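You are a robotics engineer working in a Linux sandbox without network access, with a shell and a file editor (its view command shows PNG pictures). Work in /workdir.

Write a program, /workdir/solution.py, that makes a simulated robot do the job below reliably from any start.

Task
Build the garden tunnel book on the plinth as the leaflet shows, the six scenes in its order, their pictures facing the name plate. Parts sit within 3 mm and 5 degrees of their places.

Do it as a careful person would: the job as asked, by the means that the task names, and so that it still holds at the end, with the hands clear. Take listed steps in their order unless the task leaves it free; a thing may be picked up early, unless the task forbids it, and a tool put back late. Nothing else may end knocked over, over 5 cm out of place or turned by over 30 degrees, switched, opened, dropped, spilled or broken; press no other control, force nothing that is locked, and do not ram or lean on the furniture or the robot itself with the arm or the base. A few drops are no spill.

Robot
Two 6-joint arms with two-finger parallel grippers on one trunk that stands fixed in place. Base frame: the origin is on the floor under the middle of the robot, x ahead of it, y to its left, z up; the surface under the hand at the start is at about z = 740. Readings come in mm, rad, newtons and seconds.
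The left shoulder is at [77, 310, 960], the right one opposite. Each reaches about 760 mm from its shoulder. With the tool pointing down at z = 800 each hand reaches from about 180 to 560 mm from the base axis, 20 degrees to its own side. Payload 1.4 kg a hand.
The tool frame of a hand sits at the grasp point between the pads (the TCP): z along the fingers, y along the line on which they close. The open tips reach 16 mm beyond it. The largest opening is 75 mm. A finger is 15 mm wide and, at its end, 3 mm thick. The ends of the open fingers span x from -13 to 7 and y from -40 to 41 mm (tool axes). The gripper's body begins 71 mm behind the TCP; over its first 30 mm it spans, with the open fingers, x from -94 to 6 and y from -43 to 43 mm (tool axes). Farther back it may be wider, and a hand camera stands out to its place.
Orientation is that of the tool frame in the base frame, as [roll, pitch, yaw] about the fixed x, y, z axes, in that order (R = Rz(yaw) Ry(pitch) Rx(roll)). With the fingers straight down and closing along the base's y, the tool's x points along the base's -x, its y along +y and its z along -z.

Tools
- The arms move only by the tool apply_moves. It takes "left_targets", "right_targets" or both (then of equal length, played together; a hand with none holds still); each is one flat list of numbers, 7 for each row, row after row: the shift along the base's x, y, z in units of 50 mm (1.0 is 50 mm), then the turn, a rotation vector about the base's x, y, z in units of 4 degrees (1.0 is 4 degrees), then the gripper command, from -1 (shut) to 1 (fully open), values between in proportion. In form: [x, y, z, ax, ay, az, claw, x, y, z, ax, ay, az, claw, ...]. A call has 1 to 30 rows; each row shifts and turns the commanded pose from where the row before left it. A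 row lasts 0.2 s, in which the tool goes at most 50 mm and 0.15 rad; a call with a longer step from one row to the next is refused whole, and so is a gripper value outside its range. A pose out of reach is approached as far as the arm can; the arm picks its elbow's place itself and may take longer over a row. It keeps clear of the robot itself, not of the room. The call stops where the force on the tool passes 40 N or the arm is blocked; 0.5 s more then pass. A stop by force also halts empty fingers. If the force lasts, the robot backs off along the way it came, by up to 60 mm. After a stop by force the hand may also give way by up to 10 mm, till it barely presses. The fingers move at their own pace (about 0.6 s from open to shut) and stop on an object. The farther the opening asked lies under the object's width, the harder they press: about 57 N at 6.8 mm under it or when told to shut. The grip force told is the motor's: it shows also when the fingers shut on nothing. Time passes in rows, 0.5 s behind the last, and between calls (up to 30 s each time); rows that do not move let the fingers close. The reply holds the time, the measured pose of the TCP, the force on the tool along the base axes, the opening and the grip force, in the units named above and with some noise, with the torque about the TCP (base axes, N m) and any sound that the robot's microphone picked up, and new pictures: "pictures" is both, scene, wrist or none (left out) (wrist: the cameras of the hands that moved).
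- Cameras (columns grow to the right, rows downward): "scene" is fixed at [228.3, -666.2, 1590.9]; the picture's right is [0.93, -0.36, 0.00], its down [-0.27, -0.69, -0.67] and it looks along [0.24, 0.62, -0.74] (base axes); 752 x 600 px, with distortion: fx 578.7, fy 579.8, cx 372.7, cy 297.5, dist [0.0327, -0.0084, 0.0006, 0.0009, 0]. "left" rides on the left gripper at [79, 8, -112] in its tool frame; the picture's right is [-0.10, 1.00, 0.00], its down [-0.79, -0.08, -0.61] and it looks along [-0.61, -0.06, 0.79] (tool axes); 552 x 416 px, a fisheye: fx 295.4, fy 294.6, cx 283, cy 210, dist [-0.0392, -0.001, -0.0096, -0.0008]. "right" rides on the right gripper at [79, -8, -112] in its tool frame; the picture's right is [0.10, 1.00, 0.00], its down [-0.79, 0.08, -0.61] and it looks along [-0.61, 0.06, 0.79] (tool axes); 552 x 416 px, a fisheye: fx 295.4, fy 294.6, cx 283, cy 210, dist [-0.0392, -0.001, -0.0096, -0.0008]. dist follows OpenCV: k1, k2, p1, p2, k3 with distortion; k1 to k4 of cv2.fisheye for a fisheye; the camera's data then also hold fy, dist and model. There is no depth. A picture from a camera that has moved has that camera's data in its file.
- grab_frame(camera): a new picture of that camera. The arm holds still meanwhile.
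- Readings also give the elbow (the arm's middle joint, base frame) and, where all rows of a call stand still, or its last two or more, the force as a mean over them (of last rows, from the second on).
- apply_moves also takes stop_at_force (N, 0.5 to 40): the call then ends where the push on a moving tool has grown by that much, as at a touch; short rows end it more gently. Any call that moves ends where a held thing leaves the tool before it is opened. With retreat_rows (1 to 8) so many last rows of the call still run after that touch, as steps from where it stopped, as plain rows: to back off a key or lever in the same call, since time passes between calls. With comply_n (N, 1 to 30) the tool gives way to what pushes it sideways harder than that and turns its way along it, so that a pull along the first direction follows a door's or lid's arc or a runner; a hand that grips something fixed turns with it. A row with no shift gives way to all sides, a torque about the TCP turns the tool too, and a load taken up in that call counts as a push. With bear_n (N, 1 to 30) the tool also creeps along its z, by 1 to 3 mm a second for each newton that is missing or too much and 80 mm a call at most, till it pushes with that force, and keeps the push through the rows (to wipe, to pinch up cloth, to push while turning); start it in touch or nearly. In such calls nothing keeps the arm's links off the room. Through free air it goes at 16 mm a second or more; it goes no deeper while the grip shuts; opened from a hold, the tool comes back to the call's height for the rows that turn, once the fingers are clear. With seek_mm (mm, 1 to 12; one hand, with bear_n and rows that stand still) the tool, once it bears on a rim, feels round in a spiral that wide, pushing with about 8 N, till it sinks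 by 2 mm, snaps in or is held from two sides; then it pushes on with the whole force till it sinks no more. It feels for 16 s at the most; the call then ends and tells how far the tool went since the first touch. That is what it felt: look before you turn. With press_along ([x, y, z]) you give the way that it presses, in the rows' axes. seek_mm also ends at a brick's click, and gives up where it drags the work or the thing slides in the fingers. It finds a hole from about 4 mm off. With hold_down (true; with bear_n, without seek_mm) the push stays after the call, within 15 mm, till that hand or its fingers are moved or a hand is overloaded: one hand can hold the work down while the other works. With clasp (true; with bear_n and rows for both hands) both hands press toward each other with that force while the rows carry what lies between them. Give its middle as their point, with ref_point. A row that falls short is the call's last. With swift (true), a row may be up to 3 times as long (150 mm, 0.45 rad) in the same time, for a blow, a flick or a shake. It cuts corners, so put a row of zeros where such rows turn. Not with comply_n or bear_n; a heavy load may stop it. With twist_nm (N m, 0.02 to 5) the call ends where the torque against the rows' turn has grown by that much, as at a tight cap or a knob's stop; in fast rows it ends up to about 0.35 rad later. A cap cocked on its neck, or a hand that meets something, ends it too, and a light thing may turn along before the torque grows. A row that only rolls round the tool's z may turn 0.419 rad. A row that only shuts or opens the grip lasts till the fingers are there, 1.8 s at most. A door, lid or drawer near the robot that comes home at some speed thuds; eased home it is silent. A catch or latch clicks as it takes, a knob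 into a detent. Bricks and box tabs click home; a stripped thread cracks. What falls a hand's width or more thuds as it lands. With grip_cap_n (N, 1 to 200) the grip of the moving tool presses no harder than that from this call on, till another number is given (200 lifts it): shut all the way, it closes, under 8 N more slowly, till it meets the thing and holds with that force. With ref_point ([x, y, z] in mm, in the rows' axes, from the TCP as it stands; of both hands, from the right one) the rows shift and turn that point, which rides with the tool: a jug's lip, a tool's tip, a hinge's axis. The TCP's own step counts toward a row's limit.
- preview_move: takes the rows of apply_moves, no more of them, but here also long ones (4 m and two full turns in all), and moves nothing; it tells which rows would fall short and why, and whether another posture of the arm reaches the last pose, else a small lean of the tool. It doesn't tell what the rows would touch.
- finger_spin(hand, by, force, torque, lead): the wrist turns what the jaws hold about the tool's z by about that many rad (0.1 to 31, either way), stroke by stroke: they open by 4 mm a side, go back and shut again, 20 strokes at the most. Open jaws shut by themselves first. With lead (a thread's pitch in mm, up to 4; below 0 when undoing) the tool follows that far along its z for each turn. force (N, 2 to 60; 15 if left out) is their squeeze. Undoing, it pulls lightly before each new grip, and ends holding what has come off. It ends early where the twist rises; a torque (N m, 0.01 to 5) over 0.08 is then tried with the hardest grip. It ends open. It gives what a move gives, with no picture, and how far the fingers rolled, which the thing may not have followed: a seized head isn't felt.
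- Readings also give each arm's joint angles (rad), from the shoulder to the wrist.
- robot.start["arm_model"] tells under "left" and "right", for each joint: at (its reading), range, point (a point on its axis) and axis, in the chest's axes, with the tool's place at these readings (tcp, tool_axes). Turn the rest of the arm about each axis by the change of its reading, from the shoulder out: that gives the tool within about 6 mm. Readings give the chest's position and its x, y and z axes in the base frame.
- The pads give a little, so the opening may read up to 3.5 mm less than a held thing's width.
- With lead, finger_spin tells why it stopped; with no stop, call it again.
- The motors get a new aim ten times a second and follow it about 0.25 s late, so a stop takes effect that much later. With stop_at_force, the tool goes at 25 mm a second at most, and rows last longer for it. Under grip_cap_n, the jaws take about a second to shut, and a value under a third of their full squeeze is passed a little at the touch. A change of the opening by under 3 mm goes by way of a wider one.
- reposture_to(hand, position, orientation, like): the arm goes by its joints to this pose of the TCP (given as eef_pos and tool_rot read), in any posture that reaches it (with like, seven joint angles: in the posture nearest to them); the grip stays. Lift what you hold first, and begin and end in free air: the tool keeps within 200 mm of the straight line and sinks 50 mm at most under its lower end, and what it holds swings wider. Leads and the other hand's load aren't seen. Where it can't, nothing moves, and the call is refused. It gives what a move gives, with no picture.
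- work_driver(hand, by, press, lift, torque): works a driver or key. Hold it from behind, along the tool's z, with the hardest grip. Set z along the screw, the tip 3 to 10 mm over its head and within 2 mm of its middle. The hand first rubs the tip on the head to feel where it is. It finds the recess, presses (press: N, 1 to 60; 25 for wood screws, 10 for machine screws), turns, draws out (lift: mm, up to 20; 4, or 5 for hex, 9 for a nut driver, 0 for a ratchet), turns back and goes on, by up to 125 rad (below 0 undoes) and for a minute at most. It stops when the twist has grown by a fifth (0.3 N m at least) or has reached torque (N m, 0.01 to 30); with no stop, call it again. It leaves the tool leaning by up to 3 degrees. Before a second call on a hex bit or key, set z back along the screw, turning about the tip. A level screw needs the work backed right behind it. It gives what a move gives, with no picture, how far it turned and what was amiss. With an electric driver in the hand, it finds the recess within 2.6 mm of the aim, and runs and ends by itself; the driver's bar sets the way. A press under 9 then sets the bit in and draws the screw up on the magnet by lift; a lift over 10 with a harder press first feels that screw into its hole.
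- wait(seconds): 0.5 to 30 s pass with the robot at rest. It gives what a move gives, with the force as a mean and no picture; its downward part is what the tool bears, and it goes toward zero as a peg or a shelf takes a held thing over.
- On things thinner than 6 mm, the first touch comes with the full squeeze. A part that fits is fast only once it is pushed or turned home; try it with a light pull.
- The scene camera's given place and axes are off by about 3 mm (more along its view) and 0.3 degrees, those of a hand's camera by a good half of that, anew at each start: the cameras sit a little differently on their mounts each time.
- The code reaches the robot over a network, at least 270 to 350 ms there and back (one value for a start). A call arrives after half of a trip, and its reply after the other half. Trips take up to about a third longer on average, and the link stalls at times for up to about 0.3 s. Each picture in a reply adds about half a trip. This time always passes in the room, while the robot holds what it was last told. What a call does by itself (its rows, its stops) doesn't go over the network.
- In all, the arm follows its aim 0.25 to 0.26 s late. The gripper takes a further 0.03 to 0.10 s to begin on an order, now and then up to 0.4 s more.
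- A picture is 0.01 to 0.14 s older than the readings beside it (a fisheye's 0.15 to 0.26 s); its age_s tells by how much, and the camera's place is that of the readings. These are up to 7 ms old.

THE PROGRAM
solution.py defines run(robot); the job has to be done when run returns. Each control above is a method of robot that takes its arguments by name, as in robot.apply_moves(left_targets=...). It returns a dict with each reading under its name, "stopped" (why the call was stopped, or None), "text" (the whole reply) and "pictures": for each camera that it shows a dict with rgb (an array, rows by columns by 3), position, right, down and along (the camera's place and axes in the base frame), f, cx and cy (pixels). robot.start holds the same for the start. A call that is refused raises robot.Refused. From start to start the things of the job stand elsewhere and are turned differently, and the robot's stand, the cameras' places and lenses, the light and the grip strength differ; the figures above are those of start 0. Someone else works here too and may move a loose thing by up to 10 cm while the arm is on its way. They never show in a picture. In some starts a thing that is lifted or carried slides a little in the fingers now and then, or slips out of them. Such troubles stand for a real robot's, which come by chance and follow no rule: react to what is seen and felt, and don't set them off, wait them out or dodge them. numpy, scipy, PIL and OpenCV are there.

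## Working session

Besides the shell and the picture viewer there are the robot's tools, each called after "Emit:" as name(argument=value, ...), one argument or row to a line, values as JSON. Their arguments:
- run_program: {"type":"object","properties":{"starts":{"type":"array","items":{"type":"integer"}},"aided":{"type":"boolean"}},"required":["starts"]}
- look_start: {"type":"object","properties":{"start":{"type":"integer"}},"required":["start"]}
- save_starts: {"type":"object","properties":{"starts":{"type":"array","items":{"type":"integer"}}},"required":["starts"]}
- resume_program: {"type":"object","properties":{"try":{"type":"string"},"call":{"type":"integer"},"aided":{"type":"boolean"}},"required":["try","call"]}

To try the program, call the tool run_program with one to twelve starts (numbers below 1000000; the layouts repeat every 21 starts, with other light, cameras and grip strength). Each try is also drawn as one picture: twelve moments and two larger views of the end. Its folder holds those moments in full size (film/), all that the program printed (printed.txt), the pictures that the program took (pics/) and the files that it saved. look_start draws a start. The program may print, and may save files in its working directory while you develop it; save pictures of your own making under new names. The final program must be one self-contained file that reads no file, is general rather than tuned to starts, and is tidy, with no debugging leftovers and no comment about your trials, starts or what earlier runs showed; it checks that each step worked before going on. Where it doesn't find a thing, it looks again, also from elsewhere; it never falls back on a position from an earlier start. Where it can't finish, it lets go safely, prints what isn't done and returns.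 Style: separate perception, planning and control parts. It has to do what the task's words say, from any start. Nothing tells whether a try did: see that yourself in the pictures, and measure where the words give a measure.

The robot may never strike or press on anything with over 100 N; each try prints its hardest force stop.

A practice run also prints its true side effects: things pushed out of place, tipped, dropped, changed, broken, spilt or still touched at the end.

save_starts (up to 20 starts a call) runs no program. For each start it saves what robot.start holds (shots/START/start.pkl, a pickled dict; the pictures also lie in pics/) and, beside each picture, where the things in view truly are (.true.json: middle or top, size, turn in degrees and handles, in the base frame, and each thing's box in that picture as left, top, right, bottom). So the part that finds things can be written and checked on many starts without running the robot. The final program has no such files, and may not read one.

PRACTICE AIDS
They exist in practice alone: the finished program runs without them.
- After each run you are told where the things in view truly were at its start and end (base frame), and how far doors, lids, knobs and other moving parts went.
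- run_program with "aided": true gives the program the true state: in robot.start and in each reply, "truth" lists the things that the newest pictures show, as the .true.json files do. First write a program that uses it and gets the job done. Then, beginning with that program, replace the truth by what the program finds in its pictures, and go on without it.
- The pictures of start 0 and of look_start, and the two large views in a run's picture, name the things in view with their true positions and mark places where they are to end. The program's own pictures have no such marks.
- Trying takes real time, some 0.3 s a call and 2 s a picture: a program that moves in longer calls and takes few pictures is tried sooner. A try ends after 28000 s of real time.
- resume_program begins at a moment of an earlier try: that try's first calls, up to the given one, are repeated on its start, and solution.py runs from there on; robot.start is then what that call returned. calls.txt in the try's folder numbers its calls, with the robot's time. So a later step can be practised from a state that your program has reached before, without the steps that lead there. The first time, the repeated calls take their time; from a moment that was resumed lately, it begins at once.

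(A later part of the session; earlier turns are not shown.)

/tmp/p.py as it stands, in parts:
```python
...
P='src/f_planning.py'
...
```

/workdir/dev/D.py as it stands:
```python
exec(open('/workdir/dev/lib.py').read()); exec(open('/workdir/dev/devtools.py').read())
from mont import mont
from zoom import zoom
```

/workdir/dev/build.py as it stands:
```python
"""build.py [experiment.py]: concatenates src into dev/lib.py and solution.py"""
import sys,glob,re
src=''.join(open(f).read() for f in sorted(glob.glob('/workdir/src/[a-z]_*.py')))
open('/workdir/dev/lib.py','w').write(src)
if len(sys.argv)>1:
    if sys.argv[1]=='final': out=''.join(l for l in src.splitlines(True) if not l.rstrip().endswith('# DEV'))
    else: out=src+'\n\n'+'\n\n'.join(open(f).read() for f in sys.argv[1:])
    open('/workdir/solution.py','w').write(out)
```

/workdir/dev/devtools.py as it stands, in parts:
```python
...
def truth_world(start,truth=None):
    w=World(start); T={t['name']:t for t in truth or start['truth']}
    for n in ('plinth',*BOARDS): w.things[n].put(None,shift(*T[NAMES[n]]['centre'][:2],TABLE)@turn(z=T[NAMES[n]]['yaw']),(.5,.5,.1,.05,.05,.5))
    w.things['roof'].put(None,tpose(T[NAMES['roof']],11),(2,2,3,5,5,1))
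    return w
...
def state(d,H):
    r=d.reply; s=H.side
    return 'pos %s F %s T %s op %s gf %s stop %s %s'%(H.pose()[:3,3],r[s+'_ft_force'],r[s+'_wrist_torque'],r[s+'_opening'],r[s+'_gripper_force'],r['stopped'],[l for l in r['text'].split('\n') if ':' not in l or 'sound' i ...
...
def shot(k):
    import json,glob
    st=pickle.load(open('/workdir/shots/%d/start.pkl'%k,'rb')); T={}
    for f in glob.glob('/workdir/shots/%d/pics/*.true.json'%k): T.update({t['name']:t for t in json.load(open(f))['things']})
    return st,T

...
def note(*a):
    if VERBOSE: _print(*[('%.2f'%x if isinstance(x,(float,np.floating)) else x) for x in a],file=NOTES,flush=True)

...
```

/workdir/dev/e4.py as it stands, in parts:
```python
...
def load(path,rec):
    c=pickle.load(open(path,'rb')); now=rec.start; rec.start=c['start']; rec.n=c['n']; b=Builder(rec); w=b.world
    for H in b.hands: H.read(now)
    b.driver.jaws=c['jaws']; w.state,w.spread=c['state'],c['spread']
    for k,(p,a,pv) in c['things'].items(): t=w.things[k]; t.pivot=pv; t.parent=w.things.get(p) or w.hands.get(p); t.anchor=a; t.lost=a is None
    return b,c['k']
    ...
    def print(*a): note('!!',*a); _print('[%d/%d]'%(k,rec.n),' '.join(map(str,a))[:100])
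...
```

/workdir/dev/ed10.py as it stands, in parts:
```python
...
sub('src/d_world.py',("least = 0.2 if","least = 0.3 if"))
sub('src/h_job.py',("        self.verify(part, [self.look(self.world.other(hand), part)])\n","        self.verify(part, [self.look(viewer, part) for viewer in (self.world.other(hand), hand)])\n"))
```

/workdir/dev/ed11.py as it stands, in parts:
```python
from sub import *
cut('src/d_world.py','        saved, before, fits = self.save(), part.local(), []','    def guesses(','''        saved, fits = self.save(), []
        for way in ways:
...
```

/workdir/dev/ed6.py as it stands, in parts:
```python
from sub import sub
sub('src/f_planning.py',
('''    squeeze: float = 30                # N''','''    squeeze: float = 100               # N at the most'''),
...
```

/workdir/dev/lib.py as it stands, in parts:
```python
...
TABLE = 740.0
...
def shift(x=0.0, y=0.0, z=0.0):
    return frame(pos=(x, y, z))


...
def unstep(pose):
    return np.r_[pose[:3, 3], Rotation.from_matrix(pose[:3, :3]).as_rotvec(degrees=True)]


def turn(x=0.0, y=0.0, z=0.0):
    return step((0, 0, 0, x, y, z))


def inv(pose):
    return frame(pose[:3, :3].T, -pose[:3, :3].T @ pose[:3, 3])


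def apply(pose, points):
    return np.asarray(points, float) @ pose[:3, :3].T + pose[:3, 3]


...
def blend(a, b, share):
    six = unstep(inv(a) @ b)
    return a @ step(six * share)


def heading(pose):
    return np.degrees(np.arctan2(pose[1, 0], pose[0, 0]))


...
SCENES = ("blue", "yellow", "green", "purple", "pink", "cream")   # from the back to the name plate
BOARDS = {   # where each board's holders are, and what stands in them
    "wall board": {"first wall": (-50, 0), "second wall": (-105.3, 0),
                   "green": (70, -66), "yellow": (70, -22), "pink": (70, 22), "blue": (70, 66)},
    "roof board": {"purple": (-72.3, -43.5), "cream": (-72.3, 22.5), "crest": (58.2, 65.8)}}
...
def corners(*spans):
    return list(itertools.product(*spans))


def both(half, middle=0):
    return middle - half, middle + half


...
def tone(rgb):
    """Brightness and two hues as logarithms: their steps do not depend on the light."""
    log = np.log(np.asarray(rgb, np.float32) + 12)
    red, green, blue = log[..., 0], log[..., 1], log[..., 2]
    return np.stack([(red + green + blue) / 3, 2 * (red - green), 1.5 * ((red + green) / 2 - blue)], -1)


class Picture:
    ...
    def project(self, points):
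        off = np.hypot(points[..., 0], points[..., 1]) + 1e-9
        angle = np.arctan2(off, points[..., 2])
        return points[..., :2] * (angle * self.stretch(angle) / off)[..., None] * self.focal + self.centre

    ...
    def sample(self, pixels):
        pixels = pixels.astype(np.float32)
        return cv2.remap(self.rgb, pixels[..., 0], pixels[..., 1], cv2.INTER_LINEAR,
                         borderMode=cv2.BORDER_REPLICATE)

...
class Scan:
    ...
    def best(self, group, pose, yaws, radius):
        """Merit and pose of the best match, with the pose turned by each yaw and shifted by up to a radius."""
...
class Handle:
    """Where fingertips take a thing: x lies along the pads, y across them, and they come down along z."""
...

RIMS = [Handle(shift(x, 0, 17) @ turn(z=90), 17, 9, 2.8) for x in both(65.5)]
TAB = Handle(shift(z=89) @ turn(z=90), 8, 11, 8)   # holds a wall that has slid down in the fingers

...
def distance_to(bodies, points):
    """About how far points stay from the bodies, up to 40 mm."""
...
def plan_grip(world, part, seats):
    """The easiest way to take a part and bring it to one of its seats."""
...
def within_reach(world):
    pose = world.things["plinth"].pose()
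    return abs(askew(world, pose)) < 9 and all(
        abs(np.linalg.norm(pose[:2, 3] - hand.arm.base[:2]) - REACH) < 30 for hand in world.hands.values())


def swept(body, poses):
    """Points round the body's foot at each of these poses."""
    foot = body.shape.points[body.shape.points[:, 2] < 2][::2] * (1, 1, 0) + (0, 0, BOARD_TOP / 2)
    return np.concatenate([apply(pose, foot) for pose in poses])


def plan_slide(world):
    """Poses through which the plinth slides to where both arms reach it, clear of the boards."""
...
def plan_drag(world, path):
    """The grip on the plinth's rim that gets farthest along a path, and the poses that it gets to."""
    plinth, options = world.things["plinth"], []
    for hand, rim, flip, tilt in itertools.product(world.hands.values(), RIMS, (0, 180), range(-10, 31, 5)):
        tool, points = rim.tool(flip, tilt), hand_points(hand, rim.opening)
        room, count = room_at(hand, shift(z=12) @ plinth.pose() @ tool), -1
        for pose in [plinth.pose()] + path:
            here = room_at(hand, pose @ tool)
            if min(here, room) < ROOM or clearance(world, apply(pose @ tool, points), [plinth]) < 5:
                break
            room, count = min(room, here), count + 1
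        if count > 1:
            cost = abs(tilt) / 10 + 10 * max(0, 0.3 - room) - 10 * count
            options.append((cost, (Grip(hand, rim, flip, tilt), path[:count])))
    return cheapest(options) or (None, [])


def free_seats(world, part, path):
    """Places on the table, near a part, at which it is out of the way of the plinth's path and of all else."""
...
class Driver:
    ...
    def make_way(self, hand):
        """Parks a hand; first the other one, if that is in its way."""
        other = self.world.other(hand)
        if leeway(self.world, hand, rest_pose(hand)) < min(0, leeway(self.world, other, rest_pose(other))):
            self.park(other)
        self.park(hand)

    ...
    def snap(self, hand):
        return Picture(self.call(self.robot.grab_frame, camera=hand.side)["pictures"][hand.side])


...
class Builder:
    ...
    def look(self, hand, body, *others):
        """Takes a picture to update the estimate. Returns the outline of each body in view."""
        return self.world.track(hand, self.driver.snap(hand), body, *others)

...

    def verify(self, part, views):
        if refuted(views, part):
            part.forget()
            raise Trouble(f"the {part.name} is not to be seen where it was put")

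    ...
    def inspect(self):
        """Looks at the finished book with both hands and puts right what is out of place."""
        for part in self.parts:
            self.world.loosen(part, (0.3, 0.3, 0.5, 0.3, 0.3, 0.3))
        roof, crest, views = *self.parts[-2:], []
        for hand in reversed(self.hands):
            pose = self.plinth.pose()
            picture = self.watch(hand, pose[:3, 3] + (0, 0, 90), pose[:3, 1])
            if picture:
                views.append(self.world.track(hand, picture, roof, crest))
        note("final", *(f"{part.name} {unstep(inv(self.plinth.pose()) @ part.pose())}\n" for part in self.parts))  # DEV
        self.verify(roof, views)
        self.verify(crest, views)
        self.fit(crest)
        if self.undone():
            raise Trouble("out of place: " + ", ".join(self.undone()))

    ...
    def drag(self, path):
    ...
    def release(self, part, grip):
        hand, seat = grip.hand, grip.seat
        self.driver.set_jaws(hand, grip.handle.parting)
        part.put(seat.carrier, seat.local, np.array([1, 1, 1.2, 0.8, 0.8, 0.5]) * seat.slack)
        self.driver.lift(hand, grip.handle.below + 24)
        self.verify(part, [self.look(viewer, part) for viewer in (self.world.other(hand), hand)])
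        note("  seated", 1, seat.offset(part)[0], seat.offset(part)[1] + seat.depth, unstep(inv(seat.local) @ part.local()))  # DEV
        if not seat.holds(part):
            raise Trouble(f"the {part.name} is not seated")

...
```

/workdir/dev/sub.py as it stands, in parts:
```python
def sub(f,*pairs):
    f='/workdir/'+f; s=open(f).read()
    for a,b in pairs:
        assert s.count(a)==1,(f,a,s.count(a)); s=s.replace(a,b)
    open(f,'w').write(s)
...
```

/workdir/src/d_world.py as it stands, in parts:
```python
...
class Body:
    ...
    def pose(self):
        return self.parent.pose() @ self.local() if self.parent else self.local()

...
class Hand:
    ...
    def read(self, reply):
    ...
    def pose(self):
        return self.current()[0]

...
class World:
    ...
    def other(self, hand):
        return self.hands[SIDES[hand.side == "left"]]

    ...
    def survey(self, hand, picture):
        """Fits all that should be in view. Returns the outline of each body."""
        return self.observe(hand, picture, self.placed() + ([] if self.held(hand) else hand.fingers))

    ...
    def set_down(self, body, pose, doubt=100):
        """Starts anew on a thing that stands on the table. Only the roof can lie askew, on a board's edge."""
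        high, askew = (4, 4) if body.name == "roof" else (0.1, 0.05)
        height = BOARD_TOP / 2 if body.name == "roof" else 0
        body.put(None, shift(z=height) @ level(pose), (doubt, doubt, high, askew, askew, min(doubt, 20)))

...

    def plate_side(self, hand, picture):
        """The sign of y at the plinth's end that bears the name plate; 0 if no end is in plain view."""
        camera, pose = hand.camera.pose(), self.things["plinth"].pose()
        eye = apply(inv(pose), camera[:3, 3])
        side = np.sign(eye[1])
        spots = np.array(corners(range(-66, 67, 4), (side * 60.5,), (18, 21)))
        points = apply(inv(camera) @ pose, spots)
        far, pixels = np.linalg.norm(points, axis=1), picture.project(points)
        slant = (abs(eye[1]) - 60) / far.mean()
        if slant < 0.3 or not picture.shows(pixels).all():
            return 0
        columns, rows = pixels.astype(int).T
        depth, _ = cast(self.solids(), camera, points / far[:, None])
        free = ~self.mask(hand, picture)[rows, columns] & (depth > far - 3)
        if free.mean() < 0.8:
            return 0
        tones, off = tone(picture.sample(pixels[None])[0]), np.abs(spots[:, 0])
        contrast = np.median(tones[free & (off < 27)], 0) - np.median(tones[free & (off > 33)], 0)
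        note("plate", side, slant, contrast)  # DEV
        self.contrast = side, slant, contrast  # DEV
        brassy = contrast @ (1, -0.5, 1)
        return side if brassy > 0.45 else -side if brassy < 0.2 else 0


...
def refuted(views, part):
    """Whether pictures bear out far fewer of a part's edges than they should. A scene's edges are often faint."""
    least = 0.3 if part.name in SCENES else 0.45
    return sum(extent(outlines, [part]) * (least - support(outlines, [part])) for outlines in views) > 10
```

```bash
cd /workdir; grep -H -E "has been moved|is not where it was" runs/*/printed.txt | sed 's/runs.//; s/.printed.txt//' | cut -c1-110 | tail -70; sed -n '/== step 1 /,/== step 4 /p' runs/039_start164/notes.txt | grep -v "   look" | cut -c1-200 | head -60; cat dev/t16.py; cat dev/cfg_drop.py dev/cfg_roof.py
```

```text
014_start64:the plinth has been moved; trying again
014_start71:the plinth has been moved; trying again
014_start78:the cream is not where it was; trying again
014_start78:the cream is not where it was; trying again
014_start78:the cream is not where it was; trying again
014_start78:the cream is not where it was; trying again
014_start78:the cream is not where it was
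015_start81:[1/15] the plinth is not where it was; trying again
015_start81:[1/17] the plinth is not where it was; trying again
015_start81:[1/19] the plinth is not where it was; trying again
015_start81:[1/21] the plinth is not where it was; trying again
015_start81:[1/23] the plinth is not where it was
015_start88:[1/28] the plinth has been moved; trying again
015_start90:[4/78] the second wall is not where it was; trying again
015_start90:[4/80] the second wall is not where it was; trying again
015_start90:[4/82] the second wall is not where it was; trying again
015_start90:[4/84] the second wall is not where it was
017_start80:[3/34] the first wall is not where it was
017_start82:[1/16] the plinth has been moved
017_start82:[3/35] the first wall has been moved
017_start82:[6/152] the yellow's place has been moved
017_start83:[3/34] the first wall has been moved
017_start83:[6/153] the yellow's place has been moved
017_start83:[8/213] the purple has been moved
017_start85:[1/16] the plinth has been moved
017_start85:[3/35] the first wall is not where it was
017_start85:[6/164] the yellow's place has been moved
017_start85:[8/236] the purple has been moved
017_start86:[3/66] the first wall is not where it was
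017_start86:[6/194] the yellow's place has been moved
017_start86:[8/255] the purple has been moved
017_start87:[3/32] the first wall has been moved
017_start87:[6/150] the yellow's place has been moved
017_start87:[8/218] the purple has been moved
017_start87:[11/319] the roof has been moved
017_start89:[3/35] the first wall is not where it was
017_start89:[6/164] the yellow's place has been moved
017_start89:[8/233] the purple has been moved
017_start93:[3/33] the first wall has been moved
019_start80:[1/16] the plinth has been moved
020_start83:[1/16] the plinth has been moved
020_start89:[1/16] the plinth has been moved
023_start102:[3/52] the first wall has been moved
023_start102:[3/57] the first wall is not where it was
023_start105:[4/83] the second wall is not where it was
023_start105:[4/88] the second wall is not where it was
024_start114:[1/16] the plinth has been moved
025_start113:[1/16] the plinth has been moved
030_start141:the plinth has been moved
031_start136:[1/27] the plinth has been moved
034_start140:[3/49] the first wall's place has been moved
034_start64:[1/27] the plinth has been moved
034_start90:[1/16] the plinth has been moved
039_start164:[3/46] the first wall's place has been moved
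039_start171:[1/15] the plinth has been moved
== step 1 call 13 t 33.40 real 62 cpu 11
drag left flip 0 tilt 0 12 [324.49   0.   739.92   0.04  -0.   131.43]
   aim [-1.23 -0.77 25.68] lean 0.04 joints [ 0.94  0.99  1.07  1.07  1.56 -1.09]
   aim [-1.62 -0.23 12.46] lean 0.04 joints [ 0.94  1.01  1.09  1.03  1.56 -1.11]
   aim [-0.81  0.61 -0.83] lean 0.03 joints [ 0.94  1.02  1.12  0.98  1.56 -1.1 ]
   closing lean 0 abs -0.00
   shut 16.60 [ 0.94  0.06  1.   -0.1  -0.12  0.03]
   REPLY l t 51.20 F [  1.3  -0.3 -10.3] miss [-1.2  0.2 -8.8  0.2  0.4 -0.3] op 16.60 [] None
   drag 127.54 23.45 [ 1.17 -0.16  8.82 -0.18 -0.35  0.29] 16.60
   REPLY l t 55.10 F [ 0.   0.  -0.5] miss [ 1.8 -2.4  5.8 -0.5 -0.4  0.5] op 0.00 ['stopped in row 13 (left hand): the held thing left the tool; the commanded pose is now the measured one'] stopped i
!! the left arm has stopped: stopped in row 13 (left hand): the held thing left the tool; the commanded pose is now the measured one
== step 2 call 25 t 58.00 real 98 cpu 12
plate 1.00 0.68 [-0.19  0.    0.01]
== step 3 call 28 t 67.50 real 109 cpu 13
take first wall left flip 0 tilt 10
   aim [-0.35  1.07 73.56] lean -0.08 joints [ 0.06  0.96  0.76  1.25  1.53 -0.32]
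   aim [-0.41  0.57  1.84] lean -0.08 joints [ 0.06  0.99  0.99  0.99  1.52 -0.32]
   closing lean 0 abs -0.08
   shut 14.10 [ 1.02 -0.24 -0.04 -0.09  0.12 -0.01]
   second guess plinth 400.87 0.44 427.53 0.97
  offset 26.38 17.18 [26.31  0.09 17.18 -0.05  0.14 -0.1 ] in hand [ 1.05 -0.03  0.25 -0.16  0.12 -0.24]
!! the first wall's place has been moved
  offset 0.20 14.24 [ 0.2  -0.12 14.24  0.07 -0.08 -0.  ] in hand [ 1.08 -0.03  0.39 -0.2  -0.02 -0.3 ]
  offset 0.73 6.61 [ 0.73 -0.05  6.61  0.02 -0.03  0.01] in hand [ 1.09 -0.03  0.4  -0.21 -0.05 -0.31]
  offset 0.37 3.19 [-0.36 -0.03  3.19  0.05  0.06 -0.01] in hand [ 1.08 -0.04  0.43 -0.22 -0.06 -0.32]
  offset 0.25 -10.71 [  0.24  -0.06 -10.71   0.12   0.12  -0.  ] in hand [ 1.04 -0.05  0.61 -0.23 -0.12 -0.32]
  offset 0.08 -13.80 [ -0.03  -0.08 -13.8   -0.02   0.17  -0.02] in hand [ 1.   -0.03  0.44 -0.19 -0.22 -0.32]
  seated 1 0.13 -0.02 [-0.   -0.13 -0.02  0.12 -0.08  0.11]
== step 4 call 71 t 141.00 real 295 cpu 27
exec(open('/workdir/dev/D.py').read())
for k in range(int(sys.argv[1]),int(sys.argv[2])):
  for err in map(float,sys.argv[3:]):
    st,T=shot(k); w=truth_world(st,list(T.values())); P=w.things['plinth']; roof=w.things['roof']; t=time.time(); line='%d %+.0f '%(k,err)
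    for H in w.hands.values(): w.state[H.rows[3]]=err
    w.state=w.state.copy()
    for it in range(4):
        if within_reach(w): break
        path=plan_slide(w); dr=distance_to([roof],swept(P,path))
        if dr<8:
            g=plan_grip(w,roof,free_seats(w,roof,path)); line+='roof %s -> %s '%(g.name,unstep(g.seat.local)[[0,1,5]].round()); w.set_down(roof,g.seat.local)
        else:
            g,p=plan_drag(w,path); line+='drag %s n%d; '%(g and g.name,len(p))
            if not g: break
            w.set_down(P,p[-1])
    for n in Builder.ORDER:
        g=plan_grip(w,w.things[n],seats_of(w,n))
        if not g: line+=n+' NONE; '; break
        M=g.seat.mouth(); v=plan_watch(w,w.other(g.hand),M[:3,3]+(0,0,10),(M@g.handle.pose)[:3,1],[M@shift(z=z)@g.held for z in (-g.seat.depth,40)]); lean=g.tipped(w.things[n].pose())[1]; sl=g.tipped(M)[1]
        line+='%s %s%s%s; '%(n[:3],g.name,' /%d/%d'%(lean,sl) if lean or sl else '','' if v is not None else ' NOVIEW'); w.things[n].put(g.seat.carrier,g.seat.local,np.ones(6))
    print(line.replace('flip ','').replace('tilt ','').replace('left ','L').replace('right ','R'),'%.0fs'%(time.time()-t),flush=True)
LAST=5
def SETUP(b,rec):
    rng=np.random.default_rng(int(abs(rec.start['left_eef_pos'][0]*1000+rec.start['right_eef_pos'][1]*10)))
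    w=b.world; victim=WALLS[int(rng.integers(2))]; share=rng.choice([0,0,0,.1,.2,.3,.5]); state={'armed':True}
    insert=b.insert
    def insert2(part,grip):
        if part.name==victim and state['armed']:
            state['armed']=False; d=b.driver; H=grip.hand
            goal=grip.seat.mouth()@shift(z=14)@inv(part.local())
            if leeway(w,H,goal)<APART: d.make_way(w.other(H))
            up,over,_=route(w,H,goal); d.follow(H,up+over[:int(share*len(over))])
            print('INJECT drop',victim,share); d.set_jaws(H,17.5); d.set_jaws(H,0)
        insert(part,grip)
    b.insert=insert2; b.TRIES=2
def SETUP(b,rec):
    rng=np.random.default_rng(int(abs(rec.start['left_eef_pos'][0]*1000+rec.start['right_eef_pos'][1]*10)))
    w=b.world; share=rng.choice([0,.15,.3,.45,.6,.75,.9,1]); state={'armed':True}
    insert=b.insert
    def insert2(part,grip):
        if part.name=='roof' and state['armed'] and grip.seat.carrier:
            state['armed']=False; d=b.driver; H=grip.hand
            goal=grip.seat.mouth()@shift(z=14)@inv(part.local())
            if leeway(w,H,goal)<APART: d.make_way(w.other(H))
            up,over,_=route(w,H,goal); d.follow(H,up+over[:int(share*len(over))])
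            print('INJECT drop roof',share,part.pose()[:3,3].round()); d.set_jaws(H,27); d.set_jaws(H,0)
        insert(part,grip)
    b.insert=insert2; b.TRIES=3
```

```bash
cd /workdir; cp dev/lib.py dev/lib_c.py; cat > dev/ed12.py <<'EOF'
from sub import *
sub('src/f_planning.py',
('''RIMS = [Handle(shift(x, 0, 17) @ turn(z=90), 17, 9, 2.8) for x in both(65.5)]
''','''RIMS = [Handle(shift(x, 0, 17) @ turn(z=90), 17, 9, 2.8, tilts=range(-10, 31, 5)) for x in both(65.5)]
RIM_ENDS = [Handle(shift(x, y, 18) @ turn(z=90), 17, 8, 2.8, tilts=range(15, 46, 5))   # for a plinth far out
            for x, y in corners(both(65.5), both(18))]
'''),
('''    for hand, rim, flip, tilt in itertools.product(world.hands.values(), RIMS, (0, 180), range(-10, 31, 5)):
''','''    ways = [(rim, tilt) for rim in RIMS + RIM_ENDS for tilt in rim.tilts]
    for hand, flip, (rim, tilt) in itertools.product(world.hands.values(), (0, 180), ways):
'''),
('''            cost = abs(tilt) / 10 + 10 * max(0, 0.3 - room) - 10 * count
''','''            cost = abs(tilt) / 10 + 10 * max(0, 0.3 - room) + 25 * (rim in RIM_ENDS) - 10 * count
'''))
sub('src/d_world.py',
('''    def plate_side(self''','''    def shows_top(self, hand, picture, scene):
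        """Whether a picture from above shows a scene's top edge as a bright line between the walls."""
        self.survey(hand, picture)
        spots = np.reshape(corners(range(-40, 41, 4), range(-5, 6), scene.shape.high[2:]), (-1, 11, 3))
        light = tone(picture.sample(picture.project(apply(inv(hand.camera.pose()) @ scene.pose(), spots))))[..., 0]
        note("   top", np.median(light[:, 3:8].max(1) - light[:, [0, -1]].mean(1)))  # DEV
        return np.median(light[:, 3:8].max(1) - light[:, [0, -1]].mean(1)) > 0.4

    def plate_side(self'''))
sub('src/h_job.py',
('''    def verify(self, part, views):
        if refuted(views, part):
''','''    def verify(self, part, seen):
        if not seen:
'''),
('''        self.verify(roof, views)
        self.verify(crest, views)
''','''        for part in (roof, crest):
            self.verify(part, not refuted(views, part))
'''),
('''        self.verify(part, [self.look(viewer, part) for viewer in (self.world.other(hand), hand)])
''','''        self.verify(part, not refuted([self.look(self.world.other(hand), part)], part))
        if part.name in SCENES and seat.carrier is self.plinth:
            self.verify(part, self.world.shows_top(hand, self.driver.snap(hand), part))
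'''))
EOF
python dev/ed12.py; python dev/build.py; cat dev/D.py
cat > dev/t75.py <<'EOF'
# planning check with the plinth pushed away
import sys,pickle,time,numpy as np
exec(open('/workdir/dev/%s.py'%sys.argv[1]).read()); exec(open('/workdir/dev/devtools.py').read())
for k in range(int(sys.argv[2]),int(sys.argv[3])):
  st,T=shot(k); rng=np.random.default_rng(k); n=0; out=[]
  while n<int(sys.argv[4]):
    w=truth_world(st,list(T.values())); P=w.things['plinth']; roof=w.things['roof']
    a=rng.uniform(0,2*np.pi); r=rng.uniform(50,100); pose=shift(r*np.cos(a),r*np.sin(a))@P.pose()@turn(z=rng.uniform(-15,15))
    pts=swept(P,[pose])
    if pts[:,0].max()>725 or pts[:,0].min()<170 or distance_to([w.things[b] for b in (*BOARDS,'roof')],pts)<3: continue
    n+=1; w.set_down(P,pose); line=''; t=time.time(); worst=40
    for it in range(5):
        if within_reach(w): break
        path=plan_slide(w); dr=distance_to([roof],swept(P,path))
        if dr<8:
            g=plan_grip(w,roof,free_seats(w,roof,path))
            if not g: line+='ROOF NONE'; break
            line+='roof; '; w.set_down(roof,g.seat.local)
        else:
            g,p=plan_drag(w,path)
            if not g: line+='NONE'; break
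            line+='%s%s n%d; '%(g.name.replace('flip ','').replace('tilt ',''),' END' if g.handle not in RIMS else '',len(p)); worst=min(worst,distance_to([w.things[b] for b in BOARDS],swept(P,p)))
            w.set_down(P,p[-1])
    else: line+='TOO MANY'
    print(k,unstep(pose)[[0,1,5]].round(),line,'board %.0f'%worst,'%.0fs'%(time.time()-t),flush=True)
EOF
(python dev/t75.py lib 0 11 8 > /tmp/c1.txt 2>&1 & python dev/t75.py lib 11 21 8 > /tmp/d1.txt 2>&1; wait); cat /tmp/c1.txt /tmp/d1.txt | wc -l; cat /tmp/c1.txt /tmp/d1.txt | grep -E "NONE|MANY|END|board -|Err|;.*;"
```

```text
exec(open('/workdir/dev/lib.py').read()); exec(open('/workdir/dev/devtools.py').read())
from mont import mont
from zoom import zoom
168
2 [ 546.  -73. -102.] roof; right 0 10 n12;  board 26 3s
2 [ 570.  -60. -104.] roof; right 0 20 n12;  board 32 3s
2 [637. -75. -95.] roof; right 0 30 n12;  board 32 2s
2 [625. -74. -86.] roof; right 0 30 n12;  board 33 2s
2 [ 596.  -78. -101.] roof; right 0 25 n12;  board 23 3s
2 [534. -60. -79.] roof; right 0 15 n12;  board 35 3s
2 [589. -87. -88.] roof; right 0 20 n12;  board 26 2s
2 [ 560.  -80. -106.] roof; right 0 15 n12;  board 27 3s
3 [608. -47.  99.] right 180 35 END n12;  board 5 1s
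3 [610. -41.  89.] right 180 45 END n12;  board 20 1s
3 [597.  38.  89.] right 180 35 END n12;  board 11 1s
11 [564.  97.  92.] roof; left 180 30 n12;  board 13 3s
11 [464.  26.  79.] roof; left 180 5 n12;  board 13 4s
11 [570.  30.  68.] roof; left 180 30 n12;  board 15 3s
11 [485.  20.  91.] roof; left 180 5 n12;  board 12 4s
11 [494.  24.  65.] roof; right 180 5 n12;  board 6 4s
11 [604.  87.  78.] roof; left 180 30 n12;  board 21 3s
```

```bash
cd /workdir; python dev/build.py dev/devtools.py dev/e4.py dev/cfg.py
```

```text
(no output)
```

Emit:
run_program(
  starts=[171],
)

```text
start 171: the program ran to its end; ended at 655 s after 388 calls; force stops 0; side effects: none; picture: runs/040_start171/film.png
truly, at the start (base frame, mm): weighted plinth middle [546.0, -30.0, 753.0], turned 95.0 degrees; grooved wall middle [536.0, 365.0, 799.0], turned -95.0 degrees; grooved wall middle [532.0, 310.0, 799.0], turned -95.0 degrees; blue sky scene middle [590.0, 189.0, 786.0], turned -95.0 degrees; yellow cottage scene middle [502.0, 196.0, 786.0], turned -95.0 degrees; green fence scene middle [459.0, 199.0, 786.0], turned -95.0 degrees; purple vine scene middle [484.0, -198.0, 786.0], turned -90.0 degrees; pink blossom scene middle [546.0, 192.0, 786.0], turned -95.0 degrees; cream arch scene middle [550.0, -198.0, 786.0], turned -90.0 degrees; pergola roof middle [512.0, -375.0, 760.0], turned 83.0 degrees; gold crest middle [596.0, -328.0, 772.0], turned -90.0 degrees; board for walls and scenes middle [528.0, 264.0, 751.0], turned -95.0 degrees; board for roof and scenes middle [530.0, -270.0, 750.0], turned -90.0 degrees
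truly, at the end (base frame, mm): weighted plinth middle [324.0, -2.0, 753.0], turned 131.0 degrees; grooved wall middle [291.0, 35.0, 802.0], turned -49.0 degrees; grooved wall middle [357.0, -39.0, 802.0], turned 131.0 degrees; blue sky scene middle [295.0, -29.0, 803.0], turned 131.0 degrees; yellow cottage scene middle [306.0, -19.0, 803.0], turned 131.0 degrees; green fence scene middle [318.0, -8.0, 803.0], turned 131.0 degrees; purple vine scene middle [330.0, 3.0, 803.0], turned 131.0 degrees; pink blossom scene middle [343.0, 13.0, 803.0], turned 131.0 degrees; cream arch scene middle [353.0, 25.0, 803.0], turned 131.0 degrees; pergola roof middle [324.0, -2.0, 853.0], turned 131.0 degrees; gold crest middle [324.0, -2.0, 871.0], turned 131.0 degrees; board for roof and scenes middle [530.0, -270.0, 750.0], turned -90.0 degrees; board for walls and scenes middle [528.0, 264.0, 751.0], turned -95.0 degrees
```

```bash
cd /workdir; grep -h "   top" runs/040_start171/notes.txt | tr '\n' ' '; cat > dev/cfg_far.py <<'EOF'
LAST=3
def SETUP(b,rec):
    rng=np.random.default_rng(int(abs(rec.start['left_eef_pos'][0]*1000+rec.start['right_eef_pos'][1]*10)))
    w=b.world; P=b.plinth; bring=b.bring_plinth; state={'armed':True}
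    def bring2():
        if state['armed']:
            state['armed']=False; best=None; a=P.pose()
            for _ in range(400):
                goal=shift(rng.uniform(590,640),a[1,3]+rng.uniform(-40,40),TABLE)@turn(z=heading(a)+rng.uniform(-35,35))
                path=[blend(a,goal,s) for s in np.linspace(0,1,13)[1:]]; pts=swept(P,path)
                if pts[:,0].max()>705 or distance_to([w.things[n] for n in (*BOARDS,'roof')],pts)<5: continue
                w.set_down(P,goal,1); g,p=plan_drag(w,plan_slide(w)); w.set_down(P,a,1)
                if g and g.handle in RIM_ENDS and len(plan_drag(w,path)[1])==12: best=path; break
            if best:
                print('INJECT far',unstep(best[-1])[[0,1,5]].round()); b.drag(best); b.driver.make_way(b.hands[0]); b.driver.make_way(b.hands[1])
            else: print('no far place')
        bring()
    b.bring_plinth=bring2
EOF
python dev/build.py dev/devtools.py dev/e4.py dev/cfg_far.py; python - <<'EOF'
import json,glob
for k in range(21):
    T={}
    for f in glob.glob('/workdir/shots/%d/pics/*.true.json'%k): T.update({t['name']:t for t in json.load(open(f))['things']})
    p=T['weighted plinth']; print(k,p['centre'][:2],p['yaw'],'boards y',T['board for walls and scenes']['centre'][1],T['board for roof and scenes']['centre'][1])
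EOF
```

```text
   top 1.08    top 1.50    top 0.95    top 0.81    top 0.97    top 1.06 0 [371.0, -4.0] 120.0 boards y 278.0 -274.0
1 [354.0, 89.0] -104.0 boards y 388.0 -168.0
2 [589.0, -8.0] -92.0 boards y 230.0 -320.0
3 [546.0, -30.0] 95.0 boards y 264.0 -270.0
4 [455.0, 12.0] 131.0 boards y 274.0 -273.0
5 [456.0, 110.0] -162.0 boards y 359.0 -181.0
6 [493.0, 85.0] -9.0 boards y 326.0 -206.0
7 [371.0, 36.0] -5.0 boards y 297.0 -205.0
8 [430.0, 38.0] 7.0 boards y 316.0 -213.0
9 [414.0, 75.0] -31.0 boards y 323.0 -216.0
10 [428.0, 11.0] -93.0 boards y 279.0 -270.0
11 [513.0, 73.0] 79.0 boards y 318.0 -214.0
12 [487.0, 52.0] 15.0 boards y 325.0 -232.0
13 [354.0, 28.0] 129.0 boards y 337.0 -234.0
14 [497.0, 103.0] 43.0 boards y 380.0 -170.0
15 [350.0, 97.0] 113.0 boards y 387.0 -167.0
16 [387.0, -35.0] 120.0 boards y 219.0 -308.0
17 [427.0, -78.0] 155.0 boards y 234.0 -322.0
18 [491.0, -69.0] 10.0 boards y 232.0 -316.0
19 [425.0, 47.0] 93.0 boards y 338.0 -236.0
20 [334.0, -34.0] -81.0 boards y 208.0 -305.0
```

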